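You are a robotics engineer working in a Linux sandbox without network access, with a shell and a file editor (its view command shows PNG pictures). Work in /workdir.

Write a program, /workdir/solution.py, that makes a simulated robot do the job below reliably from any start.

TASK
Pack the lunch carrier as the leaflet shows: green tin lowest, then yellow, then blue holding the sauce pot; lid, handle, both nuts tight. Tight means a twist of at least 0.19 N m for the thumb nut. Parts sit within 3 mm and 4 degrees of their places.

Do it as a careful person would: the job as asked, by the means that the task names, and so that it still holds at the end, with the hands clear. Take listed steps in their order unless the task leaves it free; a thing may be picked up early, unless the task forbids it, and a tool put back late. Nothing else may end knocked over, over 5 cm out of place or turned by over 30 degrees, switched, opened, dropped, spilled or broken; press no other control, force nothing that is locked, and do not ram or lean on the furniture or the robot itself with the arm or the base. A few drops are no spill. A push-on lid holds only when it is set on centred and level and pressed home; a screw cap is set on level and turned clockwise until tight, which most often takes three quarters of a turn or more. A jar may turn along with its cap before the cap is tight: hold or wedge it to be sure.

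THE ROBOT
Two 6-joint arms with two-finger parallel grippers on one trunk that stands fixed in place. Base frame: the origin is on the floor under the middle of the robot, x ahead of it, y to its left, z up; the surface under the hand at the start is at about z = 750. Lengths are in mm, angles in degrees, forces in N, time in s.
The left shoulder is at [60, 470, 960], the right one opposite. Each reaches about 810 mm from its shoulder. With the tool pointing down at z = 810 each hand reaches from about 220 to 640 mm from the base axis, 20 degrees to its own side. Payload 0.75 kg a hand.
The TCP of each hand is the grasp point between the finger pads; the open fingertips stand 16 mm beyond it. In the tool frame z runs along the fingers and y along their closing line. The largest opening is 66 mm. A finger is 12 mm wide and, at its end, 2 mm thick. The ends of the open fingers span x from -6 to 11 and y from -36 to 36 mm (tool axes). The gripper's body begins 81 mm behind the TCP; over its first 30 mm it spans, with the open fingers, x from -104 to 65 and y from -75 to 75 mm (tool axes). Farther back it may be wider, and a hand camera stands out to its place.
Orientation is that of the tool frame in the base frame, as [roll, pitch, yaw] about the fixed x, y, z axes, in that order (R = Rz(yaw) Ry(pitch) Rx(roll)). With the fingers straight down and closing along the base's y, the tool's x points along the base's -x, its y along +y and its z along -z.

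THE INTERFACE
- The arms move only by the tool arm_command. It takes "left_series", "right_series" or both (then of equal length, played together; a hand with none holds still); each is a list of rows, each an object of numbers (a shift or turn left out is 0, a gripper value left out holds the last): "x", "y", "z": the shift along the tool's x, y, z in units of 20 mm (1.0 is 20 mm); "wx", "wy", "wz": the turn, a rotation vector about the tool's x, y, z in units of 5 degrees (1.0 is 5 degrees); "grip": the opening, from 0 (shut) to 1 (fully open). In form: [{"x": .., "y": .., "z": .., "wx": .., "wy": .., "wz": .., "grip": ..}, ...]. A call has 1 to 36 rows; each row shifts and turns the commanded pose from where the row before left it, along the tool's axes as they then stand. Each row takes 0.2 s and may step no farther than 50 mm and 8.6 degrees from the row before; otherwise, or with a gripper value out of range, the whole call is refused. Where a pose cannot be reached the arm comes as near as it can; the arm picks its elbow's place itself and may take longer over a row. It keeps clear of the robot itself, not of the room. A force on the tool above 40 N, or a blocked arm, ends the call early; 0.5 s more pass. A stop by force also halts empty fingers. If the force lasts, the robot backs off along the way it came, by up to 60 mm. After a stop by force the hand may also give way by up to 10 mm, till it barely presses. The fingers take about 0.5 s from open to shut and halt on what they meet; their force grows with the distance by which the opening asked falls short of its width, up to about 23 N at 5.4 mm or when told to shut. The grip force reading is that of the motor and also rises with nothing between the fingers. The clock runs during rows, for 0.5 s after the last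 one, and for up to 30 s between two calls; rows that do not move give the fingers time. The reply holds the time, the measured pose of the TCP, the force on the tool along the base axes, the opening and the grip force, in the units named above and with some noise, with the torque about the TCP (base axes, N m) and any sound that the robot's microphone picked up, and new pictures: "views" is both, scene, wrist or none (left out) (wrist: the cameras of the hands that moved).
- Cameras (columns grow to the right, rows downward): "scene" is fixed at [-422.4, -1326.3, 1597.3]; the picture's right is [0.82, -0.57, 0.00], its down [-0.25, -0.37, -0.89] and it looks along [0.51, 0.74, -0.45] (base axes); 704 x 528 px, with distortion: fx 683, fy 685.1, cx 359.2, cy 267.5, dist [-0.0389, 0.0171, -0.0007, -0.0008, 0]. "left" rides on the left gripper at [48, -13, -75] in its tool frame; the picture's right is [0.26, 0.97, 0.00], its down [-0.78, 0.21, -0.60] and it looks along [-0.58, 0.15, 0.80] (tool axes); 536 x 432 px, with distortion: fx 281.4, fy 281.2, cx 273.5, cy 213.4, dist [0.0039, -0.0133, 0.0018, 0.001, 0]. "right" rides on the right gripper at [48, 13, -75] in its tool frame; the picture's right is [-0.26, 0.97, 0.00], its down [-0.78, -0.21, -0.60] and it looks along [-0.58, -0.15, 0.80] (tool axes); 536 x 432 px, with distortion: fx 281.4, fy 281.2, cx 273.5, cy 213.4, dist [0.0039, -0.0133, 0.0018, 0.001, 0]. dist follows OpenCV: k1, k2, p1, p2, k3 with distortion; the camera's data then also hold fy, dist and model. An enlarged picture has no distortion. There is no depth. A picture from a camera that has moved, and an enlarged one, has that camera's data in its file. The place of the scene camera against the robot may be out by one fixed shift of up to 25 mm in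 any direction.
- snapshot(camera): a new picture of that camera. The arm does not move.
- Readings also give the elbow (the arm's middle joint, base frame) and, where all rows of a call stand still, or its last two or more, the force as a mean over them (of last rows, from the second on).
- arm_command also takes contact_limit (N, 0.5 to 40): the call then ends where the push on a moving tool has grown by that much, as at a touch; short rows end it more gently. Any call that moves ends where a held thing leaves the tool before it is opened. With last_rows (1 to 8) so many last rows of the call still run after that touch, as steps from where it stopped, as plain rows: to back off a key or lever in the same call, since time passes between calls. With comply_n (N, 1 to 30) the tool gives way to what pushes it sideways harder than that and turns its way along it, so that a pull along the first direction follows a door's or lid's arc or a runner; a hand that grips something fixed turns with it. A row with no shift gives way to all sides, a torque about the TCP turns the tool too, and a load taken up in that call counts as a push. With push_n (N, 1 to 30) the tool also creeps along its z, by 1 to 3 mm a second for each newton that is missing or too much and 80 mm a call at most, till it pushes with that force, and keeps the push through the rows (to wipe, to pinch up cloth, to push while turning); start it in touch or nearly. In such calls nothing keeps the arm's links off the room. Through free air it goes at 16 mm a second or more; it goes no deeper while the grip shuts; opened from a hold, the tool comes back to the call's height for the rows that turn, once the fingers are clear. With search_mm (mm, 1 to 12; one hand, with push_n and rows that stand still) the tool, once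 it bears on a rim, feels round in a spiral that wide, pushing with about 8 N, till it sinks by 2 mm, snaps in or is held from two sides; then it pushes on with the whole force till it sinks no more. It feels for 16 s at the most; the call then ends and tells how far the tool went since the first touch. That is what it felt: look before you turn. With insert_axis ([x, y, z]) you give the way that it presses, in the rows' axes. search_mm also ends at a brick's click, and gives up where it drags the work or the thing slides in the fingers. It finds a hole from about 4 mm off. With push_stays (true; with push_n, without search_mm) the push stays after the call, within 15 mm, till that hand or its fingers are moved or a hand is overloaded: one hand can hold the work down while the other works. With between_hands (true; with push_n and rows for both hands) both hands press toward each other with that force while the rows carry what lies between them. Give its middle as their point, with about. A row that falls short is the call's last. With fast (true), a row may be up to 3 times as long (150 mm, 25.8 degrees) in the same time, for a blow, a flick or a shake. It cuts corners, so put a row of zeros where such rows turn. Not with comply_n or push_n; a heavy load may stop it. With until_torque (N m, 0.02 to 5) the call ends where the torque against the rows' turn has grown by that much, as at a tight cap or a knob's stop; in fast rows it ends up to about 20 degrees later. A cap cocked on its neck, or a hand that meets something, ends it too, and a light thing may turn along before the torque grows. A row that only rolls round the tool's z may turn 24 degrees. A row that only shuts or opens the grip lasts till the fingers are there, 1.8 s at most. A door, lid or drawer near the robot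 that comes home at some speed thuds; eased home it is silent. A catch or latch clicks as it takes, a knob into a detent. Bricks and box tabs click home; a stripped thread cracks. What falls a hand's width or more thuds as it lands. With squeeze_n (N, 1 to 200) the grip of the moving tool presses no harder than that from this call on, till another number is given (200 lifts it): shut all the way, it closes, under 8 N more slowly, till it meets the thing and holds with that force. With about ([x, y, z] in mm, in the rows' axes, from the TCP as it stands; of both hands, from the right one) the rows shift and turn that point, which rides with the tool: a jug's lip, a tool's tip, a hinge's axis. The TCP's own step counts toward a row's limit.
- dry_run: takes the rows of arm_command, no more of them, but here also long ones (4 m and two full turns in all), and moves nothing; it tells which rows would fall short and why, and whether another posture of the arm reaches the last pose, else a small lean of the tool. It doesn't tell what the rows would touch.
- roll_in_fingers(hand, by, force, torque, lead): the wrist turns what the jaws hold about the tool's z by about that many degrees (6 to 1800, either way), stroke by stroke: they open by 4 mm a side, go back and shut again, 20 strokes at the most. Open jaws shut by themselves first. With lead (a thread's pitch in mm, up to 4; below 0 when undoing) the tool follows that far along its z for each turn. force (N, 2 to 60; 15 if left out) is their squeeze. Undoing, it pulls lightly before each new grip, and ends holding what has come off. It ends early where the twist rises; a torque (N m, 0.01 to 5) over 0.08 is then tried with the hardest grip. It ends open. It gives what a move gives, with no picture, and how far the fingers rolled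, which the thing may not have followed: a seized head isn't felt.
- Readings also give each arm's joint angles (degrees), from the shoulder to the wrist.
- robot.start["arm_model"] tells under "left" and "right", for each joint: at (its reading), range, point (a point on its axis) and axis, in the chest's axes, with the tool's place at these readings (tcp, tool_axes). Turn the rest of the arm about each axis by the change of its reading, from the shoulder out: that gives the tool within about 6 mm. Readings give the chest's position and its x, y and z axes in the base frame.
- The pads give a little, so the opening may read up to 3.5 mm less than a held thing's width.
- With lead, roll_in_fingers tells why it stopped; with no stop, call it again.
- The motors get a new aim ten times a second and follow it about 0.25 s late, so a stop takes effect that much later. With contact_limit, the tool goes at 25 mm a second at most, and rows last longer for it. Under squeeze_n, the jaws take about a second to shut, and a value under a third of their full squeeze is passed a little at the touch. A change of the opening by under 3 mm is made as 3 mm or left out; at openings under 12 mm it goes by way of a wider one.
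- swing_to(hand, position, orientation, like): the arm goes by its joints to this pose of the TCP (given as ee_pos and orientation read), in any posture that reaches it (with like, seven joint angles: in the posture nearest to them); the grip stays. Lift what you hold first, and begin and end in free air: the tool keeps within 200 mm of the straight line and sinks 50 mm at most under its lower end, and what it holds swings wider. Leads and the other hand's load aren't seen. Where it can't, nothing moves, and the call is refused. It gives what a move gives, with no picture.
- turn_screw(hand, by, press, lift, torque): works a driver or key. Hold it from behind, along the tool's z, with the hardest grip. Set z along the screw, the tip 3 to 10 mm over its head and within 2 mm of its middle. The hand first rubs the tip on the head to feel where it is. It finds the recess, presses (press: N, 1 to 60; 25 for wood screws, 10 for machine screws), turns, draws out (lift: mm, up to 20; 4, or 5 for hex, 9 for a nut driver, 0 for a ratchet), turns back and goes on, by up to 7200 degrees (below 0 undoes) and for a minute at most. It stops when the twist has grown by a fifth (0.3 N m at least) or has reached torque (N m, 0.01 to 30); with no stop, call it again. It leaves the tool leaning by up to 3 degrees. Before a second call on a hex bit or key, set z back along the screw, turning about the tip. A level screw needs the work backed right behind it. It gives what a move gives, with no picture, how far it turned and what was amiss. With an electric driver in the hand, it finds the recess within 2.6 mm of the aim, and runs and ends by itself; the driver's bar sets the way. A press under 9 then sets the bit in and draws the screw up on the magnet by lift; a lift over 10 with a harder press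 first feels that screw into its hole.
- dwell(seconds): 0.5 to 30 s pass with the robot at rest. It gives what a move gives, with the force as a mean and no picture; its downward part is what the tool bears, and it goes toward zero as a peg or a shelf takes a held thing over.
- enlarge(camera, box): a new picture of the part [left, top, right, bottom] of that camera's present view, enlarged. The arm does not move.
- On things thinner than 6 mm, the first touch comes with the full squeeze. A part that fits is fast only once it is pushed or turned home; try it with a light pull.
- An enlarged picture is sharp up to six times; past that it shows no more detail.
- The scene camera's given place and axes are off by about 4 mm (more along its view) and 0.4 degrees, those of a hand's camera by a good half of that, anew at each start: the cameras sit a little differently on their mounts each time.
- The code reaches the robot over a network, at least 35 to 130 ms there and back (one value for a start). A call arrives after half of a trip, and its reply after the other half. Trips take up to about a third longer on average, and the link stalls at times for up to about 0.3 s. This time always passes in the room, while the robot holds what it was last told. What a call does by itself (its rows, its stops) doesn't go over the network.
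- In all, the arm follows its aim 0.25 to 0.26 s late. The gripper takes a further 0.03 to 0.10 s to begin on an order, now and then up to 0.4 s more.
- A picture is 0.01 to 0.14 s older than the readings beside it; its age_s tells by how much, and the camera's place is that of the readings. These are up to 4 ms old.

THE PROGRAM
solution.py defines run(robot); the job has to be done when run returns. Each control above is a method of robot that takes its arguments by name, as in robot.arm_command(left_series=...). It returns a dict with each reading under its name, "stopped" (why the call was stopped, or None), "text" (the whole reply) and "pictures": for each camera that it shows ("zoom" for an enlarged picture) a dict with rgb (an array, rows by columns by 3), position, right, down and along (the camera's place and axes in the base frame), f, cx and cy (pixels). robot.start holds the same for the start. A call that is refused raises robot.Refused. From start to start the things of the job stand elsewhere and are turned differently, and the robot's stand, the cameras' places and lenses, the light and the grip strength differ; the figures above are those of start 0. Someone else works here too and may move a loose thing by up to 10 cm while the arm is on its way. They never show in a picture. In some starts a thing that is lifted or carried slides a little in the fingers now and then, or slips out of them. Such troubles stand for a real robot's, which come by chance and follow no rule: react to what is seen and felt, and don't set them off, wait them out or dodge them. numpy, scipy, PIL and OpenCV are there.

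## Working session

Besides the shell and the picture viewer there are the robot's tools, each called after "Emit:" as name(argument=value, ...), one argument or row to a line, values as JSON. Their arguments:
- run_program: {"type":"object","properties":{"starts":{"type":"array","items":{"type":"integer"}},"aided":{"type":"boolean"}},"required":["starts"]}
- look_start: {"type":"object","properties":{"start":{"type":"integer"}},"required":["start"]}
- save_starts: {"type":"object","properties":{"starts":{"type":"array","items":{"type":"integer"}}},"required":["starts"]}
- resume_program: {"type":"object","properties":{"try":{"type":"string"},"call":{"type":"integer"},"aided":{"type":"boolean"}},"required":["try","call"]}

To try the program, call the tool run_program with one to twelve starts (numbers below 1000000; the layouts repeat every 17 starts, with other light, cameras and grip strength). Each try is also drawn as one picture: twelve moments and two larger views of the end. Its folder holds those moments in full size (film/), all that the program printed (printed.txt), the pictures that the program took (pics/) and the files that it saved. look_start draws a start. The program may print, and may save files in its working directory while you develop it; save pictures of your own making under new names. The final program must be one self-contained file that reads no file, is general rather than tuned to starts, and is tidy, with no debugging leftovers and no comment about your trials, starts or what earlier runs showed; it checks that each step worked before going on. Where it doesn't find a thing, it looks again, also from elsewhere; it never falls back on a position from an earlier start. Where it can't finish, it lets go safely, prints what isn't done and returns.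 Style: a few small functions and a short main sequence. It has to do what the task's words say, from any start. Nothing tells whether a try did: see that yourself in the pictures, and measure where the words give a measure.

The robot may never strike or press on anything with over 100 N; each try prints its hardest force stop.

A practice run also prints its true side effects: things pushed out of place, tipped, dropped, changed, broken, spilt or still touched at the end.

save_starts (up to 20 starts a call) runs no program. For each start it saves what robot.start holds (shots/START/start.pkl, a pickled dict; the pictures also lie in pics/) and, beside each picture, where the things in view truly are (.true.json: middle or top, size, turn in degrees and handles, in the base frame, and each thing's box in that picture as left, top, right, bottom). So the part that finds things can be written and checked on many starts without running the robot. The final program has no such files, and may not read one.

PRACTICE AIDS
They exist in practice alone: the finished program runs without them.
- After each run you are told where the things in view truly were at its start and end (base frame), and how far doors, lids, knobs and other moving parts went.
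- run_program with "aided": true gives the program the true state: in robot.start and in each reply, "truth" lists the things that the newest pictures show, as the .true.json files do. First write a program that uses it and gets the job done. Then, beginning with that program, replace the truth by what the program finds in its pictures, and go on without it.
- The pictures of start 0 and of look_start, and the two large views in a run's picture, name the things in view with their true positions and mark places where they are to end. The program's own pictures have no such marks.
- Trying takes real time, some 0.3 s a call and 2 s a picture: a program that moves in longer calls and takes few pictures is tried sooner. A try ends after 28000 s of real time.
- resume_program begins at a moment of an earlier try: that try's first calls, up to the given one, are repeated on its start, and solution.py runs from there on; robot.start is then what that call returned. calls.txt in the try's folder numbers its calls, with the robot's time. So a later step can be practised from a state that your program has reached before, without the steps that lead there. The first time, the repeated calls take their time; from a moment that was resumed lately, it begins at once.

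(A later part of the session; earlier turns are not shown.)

```bash
cd /workdir && ls src dev && wc -l src/*.py && cat src/[a-f]_*.py
```

```text
dev:
all0.py
base0.py
call.py
data.py
dbg.py
dims.py
ed.py
fitdims.py
fits.py
kin.py
lay.py
log.py
mk.py
mock.py
mockall.sh
mocklib.py
moved.py
nutx.py
off.py
qs.py
quick.py
resume.py
show.sh
sights.py
sol.py
t_survey.py
tight.py
times.py
tr.sh
track.py
util.py
vis0.py
x.py

src:
a_geometry.py
b_parts.py
c_belief.py
d_arm.py
e_vision.py
f_world.py
g_looking.py
h_finding.py
i_planning.py
j_handling.py
k_job.py
l_main.py
  176 src/a_geometry.py
   96 src/b_parts.py
   65 src/c_belief.py
  202 src/d_arm.py
  178 src/e_vision.py
  197 src/f_world.py
  126 src/g_looking.py
  204 src/h_finding.py
  187 src/i_planning.py
  111 src/j_handling.py
  368 src/k_job.py
  122 src/l_main.py
 2032 total
"""Pack the lunch carrier: three tins, the sauce pot, the lid, the handle and two nuts.

The hand cameras find each part by fitting its edges.  The same sightings tell how far the
arms truly are from their readings.  One hand sets a part on while the other one watches.
Lengths are in mm, angles in degrees, and poses are 4 x 4 matrices.
"""
from collections import namedtuple
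from contextlib import contextmanager, suppress
from functools import cached_property, lru_cache
from itertools import accumulate, combinations, islice, product, takewhile

import cv2
import numpy as np
from numpy.linalg import inv, norm
from scipy.linalg import cho_factor, cho_solve, eigvalsh
from scipy.spatial import ConvexHull


class Trouble(Exception):
    """A step did not work."""


def attempts(action, items):
    """The results of an action for those of the items with which it works."""
    for item in items:
        with suppress(Trouble):
            yield action(item)


# ------------------------------------------------------------------------------ geometry

X, Y, Z = np.eye(3)


def pose(shift=(0, 0, 0), turn=(0, 0, 0)):
    T = np.eye(4)
    T[:3, :3] = cv2.Rodrigues(np.radians(turn, dtype=float))[0]
    T[:3, 3] = shift
    return T


def six(T):
    """The shift and the rotation vector of a pose."""
    return np.concatenate([T[:3, 3], np.degrees(cv2.Rodrigues(T[:3, :3])[0][:, 0])])


def nudged(T, step):
    return T @ pose(step[:3], step[3:])


def raised(T, height):
    return pose(height * Z) @ T


def apply(T, points):
    return np.asarray(points) @ T[:3, :3].T + T[:3, 3]


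def unit(v):
    return v / (norm(v, axis=-1, keepdims=True) + 1e-12)


def angle(a, b):
    return np.degrees(np.arccos(np.clip(unit(a) @ unit(b), -1, 1)))


def swung(T, a, b, pivot):
    """The pose turned about a pivot by the shortest turn that takes direction a to b."""
    return pose(pivot, unit(np.cross(a, b)) * angle(a, b)) @ pose(-pivot) @ T


def righted(shape, T, most=180):
    """The pose turned about the shape's middle until it is upright, by so many degrees at most."""
    middle, up = apply(T, shape.middle), T[:3, 2]
    return pose(middle, unit(np.cross(up, Z)) * min(most, angle(up, Z))) @ pose(-middle) @ T


def ring(radius, z, x=0, count=24):
    a = np.arange(count) * 2 * np.pi / count
    return np.c_[x + radius * np.cos(a), radius * np.sin(a), np.full(count, float(z))]


class Shape:
    """Convex solids, which hide and block, and the edges and round wires seen in a picture."""

    def __init__(self):
        self.solids = []
        self.skin = np.zeros((0, 3))
        self.wires = np.zeros((0, 7))  # point, direction, radius signed by the side it shows

    def solid(self, corners):
        self.solids.append(np.unique(ConvexHull(corners).equations.round(4), axis=0))

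    def lump(self, corners):
        """A solid that is only to be avoided, not looked for."""
        corners = np.array(list(corners), float)
        self.solid(corners)
        far = [(a + b) / 2 for a, b in combinations(corners, 2) if norm(a - b) > 60]
        self.skin = np.unique([*self.skin, *corners, *far], axis=0)
        return self

    def wire(self, points, directions, radius):
        """A round wire, or an edge if it has no radius.  Below zero, only one side of it shows."""
        for side in {abs(radius), -radius}:
            self.wires = np.r_[self.wires, np.c_[points, directions, [side] * len(points)]]
        if radius < 7:
            around = np.resize([X, Y, -X, -Y, Z], points.shape)
            self.skin = np.r_[self.skin, points + radius * around]
        return self

    def circle(self, radius, z, x=0, thick=0):
        points = ring(radius, z, x, 72 if radius > 10 else 36 if radius > 6 else 12)
        return self.wire(points, np.cross(Z, points - x * X) / radius, thick)

    def line(self, a, b, thick=0):
        a, b = np.array([a, b], float)
        count = int(norm(b - a) / (1.2 if 6 < thick < 20 else 4) + 1)
        points = a + np.outer((np.arange(count) + 0.5) / count, b - a)
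        return self.wire(points, [unit(b - a)] * count, thick)

    def drum(self, radius, z0, z1, x=0):
        self.solid(np.r_[ring(radius, z0, x), ring(radius, z1, x)])
        return self.line((x, 0, z0), (x, 0, z1), radius)

    def slab(self, outline, z0, z1, closed=True):
        low, high = (np.c_[outline, [z] * len(outline)] for z in (z0, z1))
        self.solid(np.r_[low, high])
        for i in range(len(outline)):
            self.line(low[i], high[i])
            if closed or i:
                self.line(low[i - 1], low[i]).line(high[i - 1], high[i])
        return self

    def edges(self, eye):
        """Points on the edges and on the outlines of the wires, and their directions."""
        point, direction, radius = self.wires[:, :3], self.wires[:, 3:6], self.wires[:, 6:]
        across = np.cross(direction, eye - point)
        near = np.minimum(abs(radius) / (norm(across, axis=1, keepdims=True) + 1e-9), 1)
        across = unit(across)
        out = near * abs(radius) * np.cross(across, direction)
        out += np.sqrt(1 - near ** 2) * radius * across
        return point + out * (near < 0.85), direction

    def hides(self, points, eye, grow):
        """Which points lie behind the solids, these being grown by a margin."""
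        hidden = np.zeros(len(points), bool)
        for planes in self.solids:
            b = planes[:, :3] @ eye[:, None] + planes[:, 3:] - grow
            a = planes[:, :3] @ points.T + planes[:, 3:] - grow
            maybe = ~((a > 0) & (b > 0)).any(0)
            if b.max() > 0 and maybe.any():
                a = a[:, maybe]
                cut = a / (a - b + 1e-12)
                hidden[maybe] |= np.where(a > 0, cut, 0).max(0) < np.where(b > 0, cut, 1).min(0)
        return hidden

    @cached_property
    def middle(self):
        return (self.skin.min(0) + self.skin.max(0)) / 2

    @cached_property
    def size(self):
        return norm(self.skin - self.middle, axis=1).max()

    @property
    def small(self):
        """The small parts are round, and the large ones have a lug at each end."""
        return self.size < 50

    def gap(self, T, cloud, limit=40):
        """About how far the solids, at pose T, are from a cloud of points; at most the limit."""
        near = cloud[norm(cloud - apply(T, self.middle), axis=1) < self.size + limit]
        near = apply(inv(T), near).T
        return min((p[:, :3] @ near + p[:, 3:]).max(0).min(initial=limit) for p in self.solids)


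# ----------------------------------------------------------------------------- the parts

TABLE_TOP, BOARD_TOP = 750, 758
BOARD_HALF = np.array([107.5, 430])
ROD_X, ROD_TOP = 68, 162


def laid(shape, T):
    """The pose set upright on the board."""
    T = righted(shape, T)
    return raised(T, BOARD_TOP - T[2, 3])


def oblong(x0, x1, half, corner=0):
    end = [(x1 - corner, -half), (x1, corner - half), (x1, half - corner), (x1 - corner, half)]
    return np.array([(x0, -half), *(end if corner else end[1:3]), (x0, half)])


def tin_shape():
    shape = Shape().drum(51.8, 4.5, 40).circle(51.8, 4.5).circle(52.1, 40.1).circle(49.8, 42.7)
    shape.circle(52, 42.63, thick=-0.1).solid(np.r_[ring(52.9, 42.2), ring(52.9, 42.85)])
    for end in (1, -1):
        shape.slab(end * oblong(50, 78.9, 11, 4.45), 25.5, 35.2, closed=False)
        shape.circle(4.05, 35.2, end * ROD_X)
    return shape


def lid_shape():
    shape = Shape().drum(51.9, 5.2, 8.7).circle(51.9, 5.2).circle(51.9, 8.7)
    shape.skin = np.vstack([shape.skin, *(ring(radius, 8.7) for radius in (10, 25, 40))])
    for end in (1, -1):
        shape.slab(end * oblong(51, 78.9, 11, 4.45), 6, 20).circle(4.05, 20, end * ROD_X)
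    return shape


def handle_shape():
    shape = Shape().slab(oblong(-78.9, 78.9, 9.8), 0.5, 8).line((-18, 0, 39.5), (18, 0, 39.5), 5.9)
    shape.solid([(x, y, z + 39.5) for x in (-32, 32) for y, z, _ in ring(5.9, 0)])
    for end in (1, -1):
        shape.circle(3.8, 8, end * ROD_X).drum(5.9, 8, 30, end * 29)
    return shape


def frame_shape():
    shape = Shape().drum(55.8, 0.5, 5.6).circle(55.8, 0.5).circle(55.8, 5.6)
    for end in (1, -1):
        shape.slab(end * oblong(54, 77.4, 10.9), 0.5, 5.5, closed=False)
        shape.drum(3, 6, ROD_TOP - 1, end * ROD_X).circle(2, ROD_TOP, end * ROD_X)
    return shape


def nut_shape():
    shape = Shape().drum(13, 3.7, 13.5).circle(12.3, 14).circle(12.3, 3.7).circle(3.4, 14)
    return shape.drum(7, 0, 3.7).circle(7, 0).circle(3.4, 0)


def pot_shape():
    shape = Shape().drum(18, 16, 22.5).circle(17.9, 23).circle(18, 16)
    return shape.drum(16.7, 1, 16).circle(16.4, 0.5)


def board_shape():
    shape = Shape()
    corners = np.c_[oblong(-BOARD_HALF[0], *BOARD_HALF), np.zeros(4)]
    for i in range(4):
        shape.line(corners[i - 1], corners[i])
    return shape


@lru_cache(None)
def hand_shape(opening):
    """Fingers, their rail, the wrist, the camera and the bracket opposite it."""
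    shape = Shape()
    for side in (1, -1):
        tip, root = side * (opening / 2 + np.array([[0, 2], [0, 23]]))
        shape.lump([*product((-3.5, 8.5), tip, [16]), *product((-23, 29), root, [-52])])
        shape.lump(product((-23, 31), root, (-55, -81)))
    shape.lump(product((-22, 30), (-75, 75), (-81, -112)))
    shape.lump(product((-36, 36), (-32, 32), (-112, -235)))
    shape.lump(product((38, 62), (-26, 26), (-68, -96)))
    return shape.lump(product((-108, -36), (-24, 24), (-96, -148)))


def forearm_shape():
    shape = Shape()
    for z in (-40, 70, 180):
        shape.lump(product((-40, 40), (-40, 40), (z, z + 110)))
    return shape


TIN, LID, HANDLE, FRAME = tin_shape(), lid_shape(), handle_shape(), frame_shape()
NUT, POT, BOARD, FOREARM = nut_shape(), pot_shape(), board_shape(), forearm_shape()
GRIP_WIDTH = {TIN: 2.8, LID: 21.5, HANDLE: 11.5, FRAME: 5.5, NUT: 26, POT: 36}
HOLE_FOOT = {TIN: 25.5, LID: 6, HANDLE: 0.5, NUT: 0, POT: 0}  # where a part meets its base


# ------------------------------------------------------------------------ what is known


class Guess:
    """A pose that depends on some of the unknowns; calling it gives its best value now."""

    def __init__(self, value, index=()):
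        self.value, self.index = value, np.array(index, int)

    def __call__(self):
        return self.value()

    def __matmul__(self, other):
        return Guess(lambda: self() @ other(), np.union1d(self.index, other.index))


class Belief:
    """Robust least squares over the errors of the arms and the poses of the things."""

    def __init__(self):
        self.x, self.sigma, self.facts = np.zeros(0), np.zeros(0), []

    def unknowns(self, sigma):
        self.x, self.sigma = np.r_[self.x, np.zeros(len(sigma))], np.r_[self.sigma, sigma]
        return np.arange(len(self.x) - len(sigma), len(self.x))

    def near(self, T, doubt):
        """A new unknown pose, about that far from the given one in shift and turn."""
        index = self.unknowns(doubt)
        return Guess(lambda: nudged(T, self.x[index]), index)

    def slopes(self, misfit, index):
        base, columns = misfit(), []
        for i in index:
            self.x[i] += 0.01
            columns.append((misfit() - base) / 0.01)
            self.x[i] -= 0.01
        return np.array(columns).T

    def equations(self):
        matrix, pull = np.diag(self.sigma ** -2), self.x / self.sigma ** 2
        for misfit, index, slopes in self.facts:
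            error = misfit()
            weight = 1 / (1 + error @ error / 30)
            matrix[np.ix_(index, index)] += weight * slopes.T @ slopes
            pull[index] += weight * slopes.T @ error
        return cho_factor(matrix), pull

    def accept(self, misfit, index, surprise=40):
        """Take in a fact, given by its misfit in standard errors, unless it is too surprising."""
        slopes = np.zeros((len(misfit()), len(self.x)))
        slopes[:, index] = self.slopes(misfit, index)
        spread = slopes @ cho_solve(self.equations()[0], slopes.T) + np.eye(len(slopes))
        if misfit() @ inv(spread) @ misfit() > surprise:
            return False
        self.facts.append([misfit, index, slopes[:, index]])
        for _ in range(12):
            step = cho_solve(*self.equations())
            self.x -= step
            if abs(step).max() < 0.05:
                break
            self.facts[-1][2] = self.slopes(misfit, index)
        return True


# ------------------------------------------------------------------------------ the arms

UPPER, BEND, FORE, HAND = 305.85, 11.23, 300, 199.7
LOWEST = np.array([-100, -70, 20, -165, 15, -172])
HIGHEST = np.array([100, 66, 150, 165, 122, 172])
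LAG = np.array([0.1, 0.9, 0.3, 0.06, 0.1, 0.08])  # by which friction holds each joint back
OPEN = 66
PAD = np.array([3, 0, 8])  # middle of the fingertips
DIP = np.eye(6)[1]  # a degree at the shoulder, downward
ARM_DOUBT = [2, 2, 2, 3, 3, 3,  # joint zeros
             0.01, 1, 1, 1, 1, 1,  # sag of the joints under weight
             8, 8, 8, 1, 1, 1,  # seat of the arm on the trunk
             2, 2, 2, 0.3, 0.3, 0.3]  # seat of the camera on the hand


class Arm:
    def __init__(self, robot, side, belief):
        self.robot, self.side, self.belief = robot, side, belief
        self.sign = 1 if side == "right" else -1
        self.shoulder = np.array([60, -470 * self.sign, 960])
        self.errors = belief.unknowns(ARM_DOUBT)
        self.other, self.load, self.opening, self.sights = None, None, OPEN, 0
        self.read(robot.start)
        self.restart()
        self.mount = inv(self.reading) @ camera_pose(robot.start["pictures"][side])
        self.gaze = swung(self.mount, self.mount[:3, 2], -self.mount[:3, 3], self.mount[:3, 3])

    def read(self, reply):
        roll, pitch, yaw = reply[self.side + "_orientation"]
        self.reading = pose(reply[self.side + "_ee_pos"], yaw * Z)
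        self.reading = self.reading @ pose(turn=pitch * Y) @ pose(turn=roll * X)
        self.posture = list(reply[self.side + "_joint angles"])
        coarse, fine = np.delete(self.posture, 2), self.solve(self.reading)
        self.q = fine if abs(fine - coarse).max() < 2 else coarse
        self.width = reply[self.side + "_grip_width"]
        self.twist = -self.reading[:3, 2] @ reply[self.side + "_torque"]
< truncated lines 436-664 >
...    local = apply(inv(self.T), points)
        return self.centre + self.f * local[..., :2] / np.maximum(local[..., 2:], 1)

    def ray(self, pixel):
        return self.T[:3, :3] @ np.r_[pixel - self.centre, self.f]

    def shows(self, points, own=()):
        pixels = self.project(points)
        inside = ((pixels > 3) & (pixels < self.size - 4)).all(1)
        riders = [(shape, T @ local) for _, T in own for shape, local in self.riders]
        return inside & in_sight(points, self.T[:3, 3], self.bodies + riders, own)

    def outline(self, shape, T, seen=None):
        """The edge points of a shape that show, their pixels and their normals there."""
        points, directions = shape.edges(apply(inv(T), self.T[:3, 3]))
        seen = self.shows(apply(T, points), [(shape, T)]) if seen is None else seen
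        if seen.sum() < 30:
            raise Trouble("out of sight")
        pixels = self.project(apply(T, points[seen]))
        along = unit(self.project(apply(T, (points + directions / 10)[seen])) - pixels)
        return seen, points[seen], pixels, along[:, ::-1] * (-1, 1)

    def match(self, pixels, normals, reach):
        """How far along each normal the nearest clear edge lies, and how sure that is."""
        steps = np.arange(-reach - 1, reach + 1.1, 0.5)
        across = pixels[:, None] + steps[:, None] * normals[:, None]
        gx, gy = (sample(g, across) for g in self.slopes[1 if reach < 5 else 1.6])
        nx, ny = normals[:, None, :1], normals[:, None, 1:]
        slope, askew = norm(gx * nx + gy * ny, axis=2), norm(gy * nx - gx * ny, axis=2)
        before, here, after = slope[:, :-2], slope[:, 1:-1], slope[:, 2:]
        sure = (here >= before) & (here > after) & (here > 7) & (here > 1.8 * askew[:, 1:-1])
        sure = sure * here / (here + 25)
        best = range(len(pixels)), (sure * np.exp(-(1.5 * steps[1:-1] / reach) ** 2)).argmax(1)
        bend = np.minimum((before - 2 * here + after)[best], -1e-6)
        fine = np.clip((before - after)[best] / bend, -1, 1) / 4
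        return steps[best[1] + 1] + fine, sure[best]

    def search(self, shape, poses, reach):
        """Slide each pose over the picture by up to reach (mm); the best fitting come first."""
        def slid(T):
            _, _, pixels, normals = self.outline(shape, T)
            template, (x, y) = stencil(pixels / 2, doubled(normals) * balance(normals)[:, None])
            rows, columns = np.add(template.shape[:2], 2 * reach)
            scores = cv2.matchTemplate(grain[y:y + rows, x:x + columns], template, cv2.TM_CCORR)
            _, score, _, best = cv2.minMaxLoc(scores)
            old, new = pixels.mean(0), pixels.mean(0) + 2 * np.subtract(best, reach)
            return score, swung(T, self.ray(old), self.ray(new), eye)

        eye = self.T[:3, 3]
        reach = int(reach * self.f / norm(poses[0][:3, 3] - eye) / 2) + 1
        grain = np.pad(grain_of(cv2.pyrDown(self.rgb), 1.2), [(reach,) * 2] * 2 + [(0, 0)])
        return [T for _, T in sorted(attempts(slid, poses), key=lambda item: -item[0])]

    def fit(self, shape, start):
        """Draw a pose onto the edges in the picture.

        The share of edges found is marked down if they leave some direction of the pose open.
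        """
        T, seen, prior = start, None, np.diag(np.repeat([30.0, 8.0], 3) ** -2)
        for turn, reach in enumerate((10, 8, 6, 4, 3, 3, 2, 2)):
            seen, points, pixels, normals = self.outline(shape, T, seen if turn % 3 else None)
            miss, sure = self.match(pixels, normals, reach)
            local = inv(self.T) @ T
            pull = np.c_[self.f * normals, ((self.centre - pixels) * normals).sum(1)]
            pull = pull / apply(local, points)[:, 2:] @ local[:3, :3]
            J, step = np.c_[pull, np.radians(np.cross(points, pull))], np.zeros(6)
            for width in (0.6, 0.6, 0.3, 0.3, 0.3):
                weight = sure * (2 / reach / (1 + ((miss - J @ step) / reach / width) ** 2)) ** 2
                spread = inv(J.T * weight @ J + prior)
                step = spread @ (J.T * weight @ miss + prior @ six(inv(T) @ start))
            T = nudged(T, step)
        found = (sure > 0) & (abs(miss - J @ step) < 1)
        worst = eigvalsh(J.T * found @ J + 10 * prior, J.T @ J + 10 * prior)[0]
        return Fit(T, spread, min(found.mean(), 0.41 + 0.75 * worst), len(miss))

    def find(self, shape, poses, reach, tries, least):
        """The best fit near any of the poses, if at least that share of its edges is found."""
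        def merit(fit):
            return (fit.share - 0.4) * fit.count

        starts, fits = self.search(shape, poses, reach)[:tries] + poses[:1], []
        for _ in range(2):
            fits = sorted([*fits, *attempts(lambda T: self.fit(shape, T), starts)], key=merit)[-1:]
            starts = [fit.T for fit in fits]
        return next((fit for fit in fits if fit.share > least), None)

    def misfit(self, thing, fit):
        """How far the guess of a thing's pose is from a fit in this picture, in standard errors."""
        depth = np.r_[0.18 / thing.shape.size * apply(inv(fit.T), self.T[:3, 3]), 0, 0, 0]
        spread = (2 * fit.spread + np.outer(depth, depth)) * max(1, 0.8 / fit.share) ** 6
        spread += np.diag(np.repeat([0.1, 0.15], 3) ** 2)
        scale, seen = inv(np.linalg.cholesky(spread)), inv(fit.T) @ self.T
        camera, where = self.where, thing.where
        return (lambda: scale @ six(seen @ inv(camera()) @ where())), (camera @ where).index


def in_sight(points, eye, bodies, own=()):
    """Which points no body hides from the eye; own bodies are those they lie on."""
    clear, middle = np.ones(len(points), bool), points.mean(0)
    size, ray = norm(points - middle, axis=1).max(), middle - eye
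    for grow, group in ((-0.25, own), (1.5, bodies)):
        for shape, T in group:
            off = apply(T, shape.middle) - eye
            if norm(off - ray * np.clip(off @ ray / (ray @ ray), 0, 1)) < size + shape.size:
                clear &= ~shape.hides(apply(inv(T), points), apply(inv(T), eye), grow)
    return clear


def share_in_view(camera, subject, bodies, own=()):
    """How much of the edges of a subject (shape and pose) a hand's camera would see."""
    (shape, T), eye = subject, camera[:3, 3]
    points = apply(T, shape.edges(apply(inv(T), eye))[0][::5])
    x, y, z = apply(inv(camera), points).T
    return np.mean((abs(x) < 0.85 * z) & (abs(y) < 0.7 * z) & in_sight(points, eye, bodies, own))


# ---------------------------------------------------------------- the workplace as a whole

CLEAR = 18  # kept from everything on the way
SPARE = 4  # kept from other things by the fingers at work
LIFT = 50  # from where the hand takes a last look and comes straight down
ANYWHERE = (15,) * 6  # doubts about a pose, in shift and turn
ON_BOARD = (15, 15, 0.3, 0.15, 0.15, 15)
ON_RODS = (0.6, 0.6, 0.4, 0.25, 0.25, 0.6)
REST = np.array([5, -12, 100, 0, 75, 0])


class Lost(Trouble):
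    """A thing is not where it should be."""

    def __init__(self, thing):
        super().__init__(f"lost the {thing.name}")
        self.thing = thing


class Thing:
    def __init__(self, name, shape, hue=None):
        self.name, self.shape, self.hue = name, shape, hue
        self.local = self.holder = None  # its pose, and the hand or thing that it rides with
        self.flat = self.fast = False  # whether it lies flat on the board, or sits in its place
        self.sights = {}  # since it last moved: the share of its edges seen from each halt
        self.turned, self.twists = 0, []  # of a nut: its turn so far, and what each stroke took

    @property
    def where(self):
        return self.holder.where @ self.local if self.holder else self.local


class World:
    def __init__(self, robot):
        self.robot, self.belief, self.dice = robot, Belief(), np.random.default_rng(0)
        self.arms = left, right = [Arm(robot, side, self.belief) for side in ("left", "right")]
        left.other, right.other = right, left
        self.board, self.frame = Thing("board", BOARD), Thing("frame", FRAME)
        self.parts = [Thing("green tin", TIN, 135), Thing("yellow tin", TIN, 45),
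                      Thing("blue tin", TIN, 215), Thing("sauce pot", POT, 0), Thing("lid", LID),
                      Thing("handle", HANDLE), Thing("nut", NUT, 42), Thing("nut", NUT, 42)]
        self.things, self.site, self.setbacks = [self.frame, *self.parts], None, 0

    def put(self, thing, T, holder=None, doubt=ANYWHERE):
        """From now on the thing is about at T, and rides with its holder."""
        thing.local = self.belief.near(inv(holder.where()) @ T if holder else T, doubt)
        thing.holder, thing.flat, thing.fast, thing.sights = holder, False, False, {}

    def fasten(self, part, seat):
        self.put(part, self.base(part).where() @ seat, self.base(part), ON_RODS)
        part.fast = True

    def loosen_frame(self):
        """The frame may have been pushed along the board."""
        self.put(self.frame, laid(FRAME, self.frame.where()), doubt=ON_BOARD)

    def missing(self, shape=None):
        return [t for t in self.things if not t.local and shape in (None, t.shape)]

    def loose(self):
        return [thing for thing in self.things if thing.local and not thing.holder]

    def stacked(self):
        return [thing for thing in self.parts if isinstance(thing.holder, Thing)]

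    def base(self, part):
        """What a part is fitted to."""
        return self.parts[2] if part.shape is POT else self.frame

    def mark(self, thing):
        """What a thing is best seen by: itself, or the frame by the top tin or the lid on it."""
        tops = [part for part in self.parts if part.fast and part.shape in (TIN, LID)]
        return tops[-1] if tops and thing is self.frame else thing

    def riders(self, thing):
        """The things that move along with a thing."""
        rigid = thing and (thing.fast or thing is self.frame)
        return [other for other in (self.frame, *self.stacked()) if rigid and other is not thing]

    def hollow(self, thing):
        """What does not hide a thing, though it may be all round it."""
        return [self.base(thing)] if thing and thing.shape is POT else []

    @contextmanager
    def imagining(self, gone):
        """Plan for a while as if some things were not there."""
        things, self.things = self.things, [t for t in self.things if t not in gone]
        try:
            yield
        finally:
            self.things = things

    def nearer_arm(self, point):
        return min(self.arms, key=lambda arm: norm(apply(arm.seat(), arm.shoulder) - point))

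    def board_pose(self):
        return self.board.where() if self.board.local else pose((440, 0, BOARD_TOP))

    def bodies(self, *without):
        """The shapes and poses of all things and arms but the given ones."""
        known = [t for t in self.things if t.local and t not in without]
        arms = [arm.bodies(arm.q, arm.width)[:2] for arm in self.arms if arm not in without]
        return sum(arms, [(thing.shape, thing.where()) for thing in known])

    def cloud(self, *without):
        skins = [apply(T, shape.skin) for shape, T in self.bodies(*without)]
        return np.vstack([np.zeros((0, 3)), *skins])

    def clearance(self, bodies, cloud, fingertips=True):
        """How far bodies are from a cloud, the table, the trunk and what is behind the board."""
        points = np.vstack([apply(T, shape.skin) for shape, T in bodies])
        points = points[fingertips | (norm(points - bodies[0][1][:3, 3], axis=1) > 45)]
        x, y, z = apply(inv(self.board_pose()), points).T
        behind = x - BOARD_HALF[0] - 0.4 * z
        leaflet = np.max([abs(y) - 200, 20 - behind, z - 250], axis=0)
        trunk = np.maximum(points[:, 0] - 205, points[:, 2] - 835)
        room = np.min([z, leaflet, 100 - behind, trunk])
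        return min(room, *(shape.gap(T, cloud) for shape, T in bodies))


def sweep(arm, start, end):
    """Joint angles from one posture to another that keep what the hand holds upright."""
    count = int(abs((end - start) / [3, 3, 4, 6, 6, 6]).max()) + 1
    path = list(np.linspace(start, end, count + 1)[1:])
    if arm.load:
        ups = np.linspace(arm.links(start)[5][2, :3], arm.links(end)[5][2, :3], count + 1)[1:]
        for i, up in enumerate(ups):
            *_, wrist, tool = arm.links(path[i])
            path[i] = arm.solve(swung(tool, tool[:3, :3] @ up, Z, wrist[:3, 3]))
    return path


def lifted(arm, q, height):
    """The posture with the hand higher, and drawn in where the arm is too short for that."""
    T = raised(arm.links(q)[5], height)
    wrist = T[:3, 3] - HAND * T[:3, 2] - arm.shoulder
    T = pose(-unit(wrist) * max(0, norm(wrist) - 602)) @ T
    return np.clip(arm.solve(T), LOWEST, HIGHEST) if height else q


def ways(world, arm, goal):
    """Ever longer lists of postures to go by: rising, crossing over and coming down."""
    for middle in ([], [REST]):
        for height in (0, 90, 130, 170, 220, 280, 340, 400)[4 if world.missing() else 0:]:
            up, down = (lifted(arm, q, max(0, BOARD_TOP + height - arm.links(q)[5][2, 3]))
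                        for q in (arm.goal, goal))
            if not (middle and arm.load):
                yield [arm.goal, up, *middle, down, goal]


def route(world, arm, goal):
    """The first clear way to a posture, or else the clearest that will do, or None.

    Right above its two ends, a way may be as narrow as it is at those ends.
    """
    cloud = world.cloud(arm, arm.load)

    def gap(q):
        bodies = arm.bodies(q, arm.width)
        return world.clearance(bodies, cloud), apply(bodies[0][1], [60 * X, -60 * X])[:, :2]

    def margin(q):
        room, place = gap(q)
        return room - min(CLEAR, *(r - 2 + abs(place - p).max() / 6 for r, p in ends))

    ends, best, least = [gap(arm.goal), gap(goal)], None, -6
    for stops in ways(world, arm, goal) if ends[1][0] > least else []:
        path = [q for a, b in zip(stops, stops[1:]) for q in [*sweep(arm, a, b), b] if a is not b]
        smooth = abs(np.diff([arm.goal, *path], axis=0)).max() < 25
        if smooth and abs(np.clip(path, LOWEST, HIGHEST) - path).max() < 2:
            margins = list(takewhile(lambda m: m > least, map(margin, path)))
            if len(margins) == len(path):
                best, least = path, min(margins)
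        if least > 0:
            break
    return best


def travel(world, arm, goal):
    path = route(world, arm, goal)
    if path is None:
        raise Trouble(f"no clear way for the {arm.side} arm")
    arm.follow(path)


def park(world, arm):
    """Take an arm out of the way, after the other one if that bars its own way."""
    if abs(arm.goal - REST).max() > 3:
        path = route(world, arm, REST)
        if path:
            arm.follow(path)
        else:
            travel(world, arm.other, REST)
            travel(world, arm, REST)
        arm.realign()
```

```bash
cd /workdir && cat src/d_*.py; sed -n 1,65p src/e_*.py; cat src/g_*.py
```

```text
# ------------------------------------------------------------------------------ the arms

UPPER, BEND, FORE, HAND = 305.85, 11.23, 300, 199.7
LOWEST = np.array([-100, -70, 20, -165, 15, -172])
HIGHEST = np.array([100, 66, 150, 165, 122, 172])
LAG = np.array([0.1, 0.9, 0.3, 0.06, 0.1, 0.08])  # by which friction holds each joint back
OPEN = 66
PAD = np.array([3, 0, 8])  # middle of the fingertips
DIP = np.eye(6)[1]  # a degree at the shoulder, downward
ARM_DOUBT = [2, 2, 2, 3, 3, 3,  # joint zeros
             0.01, 1, 1, 1, 1, 1,  # sag of the joints under weight
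             8, 8, 8, 1, 1, 1,  # seat of the arm on the trunk
             2, 2, 2, 0.3, 0.3, 0.3]  # seat of the camera on the hand


class Arm:
    def __init__(self, robot, side, belief):
        self.robot, self.side, self.belief = robot, side, belief
        self.sign = 1 if side == "right" else -1
        self.shoulder = np.array([60, -470 * self.sign, 960])
        self.errors = belief.unknowns(ARM_DOUBT)
        self.other, self.load, self.opening, self.sights = None, None, OPEN, 0
        self.read(robot.start)
        self.restart()
        self.mount = inv(self.reading) @ camera_pose(robot.start["pictures"][side])
        self.gaze = swung(self.mount, self.mount[:3, 2], -self.mount[:3, 3], self.mount[:3, 3])

    def read(self, reply):
        roll, pitch, yaw = reply[self.side + "_orientation"]
        self.reading = pose(reply[self.side + "_ee_pos"], yaw * Z)
        self.reading = self.reading @ pose(turn=pitch * Y) @ pose(turn=roll * X)
        self.posture = list(reply[self.side + "_joint angles"])
        coarse, fine = np.delete(self.posture, 2), self.solve(self.reading)
        self.q = fine if abs(fine - coarse).max() < 2 else coarse
        self.width = reply[self.side + "_grip_width"]
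        self.twist = -self.reading[:3, 2] @ reply[self.side + "_torque"]

    def restart(self):
        """Take it that the robot now aims at the pose that it reads."""
        self.aim, self.goal = self.reading, self.q
        self.way, self.bias, self.wobble = np.zeros(6), np.zeros(6), None

    def links(self, q):
        """The frames at the six joints; the last one is the tool."""
        s = self.sign
        steps = [pose(self.shoulder, s * q[0] * Z), pose(turn=(q[1] + BEND) * Y),
                 pose(UPPER * Z, (q[2] - BEND) * Y), pose(FORE * Z, s * q[3] * Z),
                 pose(turn=q[4] * Y), pose(HAND * Z, s * q[5] * Z)]
        return list(accumulate(steps, np.matmul))

    def solve(self, T):
        """Joint angles for a tool pose; out of reach the arm comes out straight."""
        x, y, z = wrist = T[:3, 3] - HAND * T[:3, 2] - self.shoulder
        elbow = np.arccos(min(1, (wrist @ wrist - UPPER ** 2 - FORE ** 2) / (2 * UPPER * FORE)))
        lean = np.arctan2(np.hypot(x, y), z)
        lean -= np.arctan2(FORE * np.sin(elbow), UPPER + FORE * np.cos(elbow))
        yaw, lean, elbow = np.degrees([np.arctan2(y, x), lean, elbow])
        R = (pose(turn=yaw * Z) @ pose(turn=(lean + elbow) * Y)).T @ T
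        a, b, c = np.degrees(np.arctan2([R[1, 2], np.hypot(*R[:2, 2]), R[2, 1]],
                                        [R[0, 2], R[2, 2], -R[2, 0]]))
        s = self.sign
        return np.array([s * yaw, lean - BEND, elbow + BEND, s * a, b, s * c])

    def slack(self, q):
        """By how much the joints truly stand beyond their readings."""
        x, links = self.belief.x[self.errors], np.array(self.links(q))
        axes = links[range(6), :3, [2, 1, 1, 2, 1, 2]]
        weight = apply(links[5], (-15, 0, -110)) - links[:, :3, 3]
        lever = axes[:, 1] * weight[:, 0] - axes[:, 0] * weight[:, 1]
        return x[:6] + x[6:12] * lever / [500, 500, 300, 90, 90, 15]

    def seat(self):
        return nudged(pose(self.shoulder), self.belief.x[self.errors[12:18]]) @ pose(-self.shoulder)

    def tool(self, q):
        """Where the tool truly is at these joint readings."""
        return self.seat() @ self.links(q + self.slack(q))[5]

    def joints(self, T):
        """The joint readings at which the tool is truly at T, or None out of reach."""
        q = self.solve(inv(self.seat()) @ T)
        if q[2] < LOWEST[2] - 2:
            return None
        q = q - self.slack(q - self.slack(q))
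        return q if (q > LOWEST).all() and (q < HIGHEST).all() else None

    def place(self, reading):
        """Where something that rides on the hand truly is now, given where it is read."""
        q, offset = self.q, inv(self.links(self.q)[5]) @ reading
        return Guess(lambda: self.tool(q) @ offset, self.errors[:18])

    @property
    def where(self):
        return self.place(self.reading)

    def camera(self, picture):
        """Where a picture was taken.  All from one halt share the same small extra error."""
        self.wobble = self.wobble or self.belief.near(pose(), np.repeat([0.3, 0.05], 3))
        seat = Guess(lambda: nudged(pose(), self.belief.x[self.errors[18:]]), self.errors[18:])
        return self.place(camera_pose(picture)) @ seat @ self.wobble

    def bodies(self, q, opening):
        tool = self.tool(q)
        load = [(self.load.shape, tool @ self.load.local())] if self.load else []
        return [(hand_shape(round(opening)), tool), (FOREARM, self.links(q)[2]), *load]

    def call(self, name, **arguments):
        reply = getattr(self.robot, name)(**arguments)
        self.read(reply)
        self.other.read(reply)
        return reply

    def send(self, rows, **options):
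        for first in range(0, len(rows), 36):
            series = {self.side + "_series": rows[first:first + 36]}
            reply = self.call("arm_command", **series, **options)
            if "torque grew" in str(reply["stopped"]):
                self.aim, self.goal, self.twist = self.reading, self.q, options["until_torque"]
                return
            if reply["stopped"] or "out of reach" in reply["text"]:
                self.restart()
                raise Trouble(f"the {self.side} arm stopped: {reply['stopped'] or 'out of reach'}")

    def follow(self, path, learn=1, **options):
        """Go through joint angles, a row each, aiming ahead by what friction takes.

        A share (learn) of what is still missing at the end is made up for from then on.
        """
        rows = []
        for q in path:
            self.way = np.where(abs(q - self.goal) > 0.02, np.sign(q - self.goal), self.way)
            start, self.goal = self.aim, q
            step = six(inv(start) @ self.links(q + LAG * self.way + self.bias)[5])
            count = int(max(norm(step[:3]) / 48, norm(step[3:]) / 8.4)) + 1
            for i in range(count):
                aim = nudged(start, step * (i + 1) / count)
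                row = six(inv(self.aim) @ aim) / [20, 20, 20, 5, 5, 5]
                rows.append(dict(zip(("x", "y", "z", "wx", "wy", "wz"), row.tolist())))
                self.aim = aim
        self.wobble = None
        self.send(rows + [{}], **options)
        if norm(self.reading[:3, 3] - self.links(self.goal)[5][:3, 3]) > 30:
            self.restart()
            self.realign()
            raise Trouble(f"the {self.side} hand is held up")
        self.bias = np.clip(self.bias + learn * (self.goal - self.q), -3, 3)

    def ease(self, step):
        """Turn some joints on a little, while friction holds the others where they are."""
        self.goal, self.bias = self.q, self.bias + self.goal - self.q
        self.follow(np.linspace(self.q, self.q + step, int(abs(step).max() / 0.3) + 2)[1:], 0)

    def sway(self, shifts):
        """The steps of the wrist's joints that move the tool sideways by these shifts."""
        J = [(self.links(self.goal + step)[5] - self.links(self.goal)[5])[:2, 3]
             for step in np.diag([0, 0, 0, 1, 1, 0])]
        return shifts @ np.linalg.pinv(J)

    def roll(self, to, step=0, learn=0, **options):
        """Turn about the pads to a wrist angle, counted clockwise, with a step of other joints.

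        The rolling shakes those free of friction, so they aim ahead only if they are to move.
        """
        end = np.r_[self.goal[:5], self.sign * to] + step
        path = np.linspace(self.goal, end, int(abs(end - self.goal).max() / 8) + 2)
        pads = np.array([self.links(q)[5][:2, 0] * PAD[0] for q in path])
        self.way = np.sign(end - self.goal)
        self.follow((path + self.sway(pads[0] - pads))[1:], learn, **options)

    def realign(self):
        """In free air: give the robot its aim outright, as one summed up from rows drifts."""
        (a, _, _), (b, _, _), (c, d, e) = self.aim[:3, :3]
        angles = np.degrees(np.arctan2([d, -c, b], [e, np.hypot(a, b), a]))
        with suppress(self.robot.Refused):
            self.call("swing_to", hand=self.side, position=self.aim[:3, 3].tolist(),
                      orientation=angles.tolist(), like=self.posture)

    def line(self, start, end, stride):
        """Joint angles along a straight line of the tool."""
        step = six(inv(start) @ end)
        count = int(max(norm(step[:3]), 3 * norm(step[3:])) / stride) + 1
        path = [self.joints(nudged(start, step * (i + 1) / count)) for i in range(count)]
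        if any(q is None for q in path):
            raise Trouble(f"out of the {self.side} arm's reach")
        return path

    def glide(self, T, stride=6, **options):
        self.follow(self.line(self.tool(self.goal), T, stride), **options)

    def grip(self, opening, **options):
        if opening != self.opening:
            self.opening = opening
            self.send([{"grip": opening / OPEN}], **options)

    def holds_load(self):
        return 0.5 < self.width / GRIP_WIDTH[self.load.shape] < 3

    def check_load(self):
        if self.load and not self.holds_load():
            raise Lost(self.load)


# ------------------------------------------------------------------------------ pictures

FAIR, CERTAIN = 0.5, 0.64  # share of its edges that shows a thing where it is expected, or anywhere
Fit = namedtuple("Fit", "T spread share count")


def camera_pose(picture):
    T = pose(picture["position"])
    u, _, v = np.linalg.svd(np.c_[picture["right"], picture["down"], picture["along"]])
    T[:3, :3] = u @ v
    return T


def sample(image, pixels):
    return cv2.remap(image, pixels.astype(np.float32), None, cv2.INTER_LINEAR)


def slopes_of(rgb, blur):
    image = cv2.GaussianBlur(16 * np.sqrt(rgb.astype(np.float32) + 8), (0, 0), blur)
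    return [cv2.Sobel(image, -1, dx, 1 - dx, scale=blur / 3.2) for dx in (1, 0)]


def grain_of(rgb, blur):
    """The direction of edges as a doubled angle, of a length up to 1 for clear edges."""
    gx, gy = slopes_of(rgb, blur)
    grain = np.dstack([(gx * gx - gy * gy).sum(2), (2 * gx * gy).sum(2)])
    return grain / (norm(grain, axis=2, keepdims=True) + 15 ** 2)


def doubled(directions):
    x, y = directions.T
    return np.c_[x * x - y * y, 2 * x * y]


def balance(normals):
    """Weights about 1 by which all directions count alike, lest one long edge pass for a shape."""
    weights = (normals @ inv(normals.T @ normals + np.eye(2)) * normals).sum(1)
    return weights / weights.mean()


def stencil(pixels, values):
    """A template to slide over an image of two channels, and where its corner lies."""
    pixels = np.round(pixels).astype(int)
    x, y = (pixels - pixels.min(0)).T
    template = np.zeros((y.max() + 1, x.max() + 1, 2), np.float32)
    np.add.at(template, (y, x), values / len(x))
    return template, pixels.min(0)


class View:
    """An undistorted picture, where it was taken, and the bodies that may be in the way.

    The riders are such bodies that move with the thing looked for, given in its frame.
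    """

    def __init__(self, picture, where, bodies, riders=()):
        self.rgb, self.where, self.bodies, self.riders = picture["rgb"], where, bodies, riders
        self.f, self.centre = picture["f"], np.array([picture["cx"], picture["cy"]])
        self.size, self.T = np.array(self.rgb.shape[1::-1]), where()
        self.slopes = {blur: slopes_of(self.rgb, blur) for blur in (1, 1.6)}

    def project(self, points):
        local = apply(inv(self.T), points)
        return self.centre + self.f * local[..., :2] / np.maximum(local[..., 2:], 1)

# ------------------------------------------------------------------------------- looking

FINEST = 3  # pixels to the mm


def face(world, arm, centre, subjects, heights, distances, merit=lambda q, eye: 0):
    """Bring a hand's camera to where it sees much of the subjects (thing and pose) at a centre.

    heights is the range of angles above the table; merit may favour some postures or places.
    """
    cloud, bodies = world.cloud(arm), world.bodies(arm, *(thing for thing, _ in subjects))
    cloud = np.r_[cloud, cloud[cloud[:, 2] > BOARD_TOP + 200] - 120 * Z]  # a hand may come down
    subjects, choices = [(thing.shape, T) for thing, T in subjects], []
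    low, high = np.transpose([(0, 360), heights, (0, 360), distances])
    for bearing, height, roll, distance in world.dice.uniform(low, high, (3000, 4)):
        camera = pose(centre, bearing * Z) @ pose(turn=(90 + height) * Y)
        camera = camera @ pose(-distance * Z, roll * Z)
        q = arm.joints(camera @ inv(arm.gaze))
        if q is None or q[2] < 32 or q[4] < 25 or world.clearance(arm.bodies(q, OPEN), cloud) < 40:
            continue
        others = bodies + arm.bodies(q, OPEN)[:1]
        shows = sum(np.log(share_in_view(camera, s, others, subjects) + 0.01) for s in subjects)
        choices.append((shows + merit(q, camera[:3, 3]) - abs(q - arm.goal).max() / 500, q))
        if len(choices) == 70:
            break
    for _, q in sorted(choices, key=lambda choice: -choice[0])[:8]:
        path = route(world, arm, q)
        if path:
            arm.follow(path + [q])
            return arm.grip(OPEN)
    raise Trouble(f"the {arm.side} hand finds no place to look from")


def snap(world, arm, thing=None, T=None, margin=0):
    """A picture from a hand: the whole view, or enlarged on the thing if it were at T."""
    lens = world.robot.start["pictures"][arm.side]
    size = np.array(lens["rgb"].shape[1::-1])
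    corner, zoom = np.zeros(2), 1
    if thing:
        local = apply(inv(arm.where() @ arm.mount) @ T, thing.shape.skin)
        scale = lens["f"] / np.maximum(local[:, 2:], 30)
        pixels = np.clip((lens["cx"], lens["cy"]) + scale * local[:, :2], 0, size)
        zoom = (size / (np.ptp(pixels, axis=0) + 2 * margin * scale.mean())).min()
        zoom = np.clip(min(zoom, FINEST / scale.mean()), 1, 6)
        corner = np.clip((pixels.min(0) + pixels.max(0) - size / zoom) / 2, 0, size - size / zoom)
    box = np.round([*corner, *(corner + size / zoom)]).tolist()
    picture = world.robot.enlarge(camera=arm.side, box=box)["pictures"]["zoom"]
    riders = world.riders(thing)
    return View(picture, arm.camera(picture), world.bodies(thing, *riders, *world.hollow(thing)),
                [(rider.shape, inv(thing.where()) @ rider.where()) for rider in riders])


def note(world, arm, thing, view, fit):
    """Take in a sighting.  One that disagrees with those before must be clear to be believed."""
    body = world.frame if thing.fast else thing
    if not (thing.local and world.belief.accept(*view.misfit(thing, fit))):
        weak = fit.share < min(CERTAIN, max(body.sights.values(), default=0))
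        if weak and thing.local or thing is not world.mark(body):
            return False
        world.put(body, fit.T @ inv(thing.local()) if thing.fast else fit.T, body.holder)
        world.belief.accept(*view.misfit(thing, fit))
    if not body.holder and not body.flat:
        where = body.where
        body.flat = world.belief.accept(
            lambda: (where()[2, [0, 1, 3]] - (0, 0, BOARD_TOP)) / (0.001, 0.001, 0.15),
            where.index, surprise=25)
    body.sights.setdefault(arm.wobble, fit.share)
    arm.sights += 1
    return True


def look(world, arm, thing, reach=12):
    """Look for a thing within some mm of where it should be; tells whether it was seen."""
    T, shape = thing.where(), thing.shape
    turns = 5 * np.array([0 * Z, X, -X, Y, -Y] + [Z, -Z] * (not shape.small))
    poses = [T @ pose(shape.middle, turn) @ pose(-shape.middle) for turn in turns]
    view = snap(world, arm, thing, T, reach)
    fit = view.find(shape, [*poses, righted(shape, T)], reach, 2, FAIR)
    return bool(fit) and note(world, arm, thing, view, fit)


def measure(world, arm, part):
    """Look at a part and its base anew from two sides at least, until the sightings agree."""
    def apart(_, eye):
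        side = unit((eye - centre) * (1, 1, 0))
        shut_in = arm.sign * side[1] > -0.3  # behind the other arm
        return 2.5 * min([0.85] + [norm(np.cross(side, s)) for s in sides[-2:]]) - 20 * shut_in

    mark, centre, sides = world.mark(world.frame), apply(part.where(), part.shape.middle), []
    others = [thing for thing in (world.base(part), part) if thing is not mark]
    heights = (42, 65) if world.hollow(part) else (20, 55)
    world.loosen_frame()
    if not part.fast:
        world.put(part, part.where(), part.holder)
    if part is arm.other.load and part.shape.small:
        look(world, arm.other, part)
        look(world, arm.other, mark)
    for _ in range(6):
        subjects = [(thing, thing.where()) for thing in (mark, *others)]
        face(world, arm, centre - 20 * Z, subjects, heights, (240, 360), apart)
        sides.append(unit(((arm.where() @ arm.gaze)[:3, 3] - centre) * (1, 1, 0)))
        for thing in others if look(world, arm, mark) else []:
            look(world, arm, thing)
        arm.other.check_load()
        unsure = [thing for thing in (world.frame, part) if not thing.fast and len(thing.sights) < 2]
        if len(sides) > 1 and not unsure:
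            return
    raise Lost(unsure[0])


def review(world, things):
    """See that things still lie where they were."""
    things = sorted(map(world.mark, things), key=lambda thing: thing.where()[1, 3])
    while things:
        group = [t for t in things if t.where()[1, 3] - things[0].where()[1, 3] < 200]
        things, centre = things[len(group):], np.mean([t.where()[:3, 3] for t in group], 0)
        arm = world.nearer_arm(centre)
        park(world, arm.other)
        for _ in range(2):
            if group:
                face(world, arm, centre, [(t, t.where()) for t in group], (50, 90), (340, 430))
                group = [thing for thing in group if not look(world, arm, thing)]
        if group:
            raise Lost(group[0])
```

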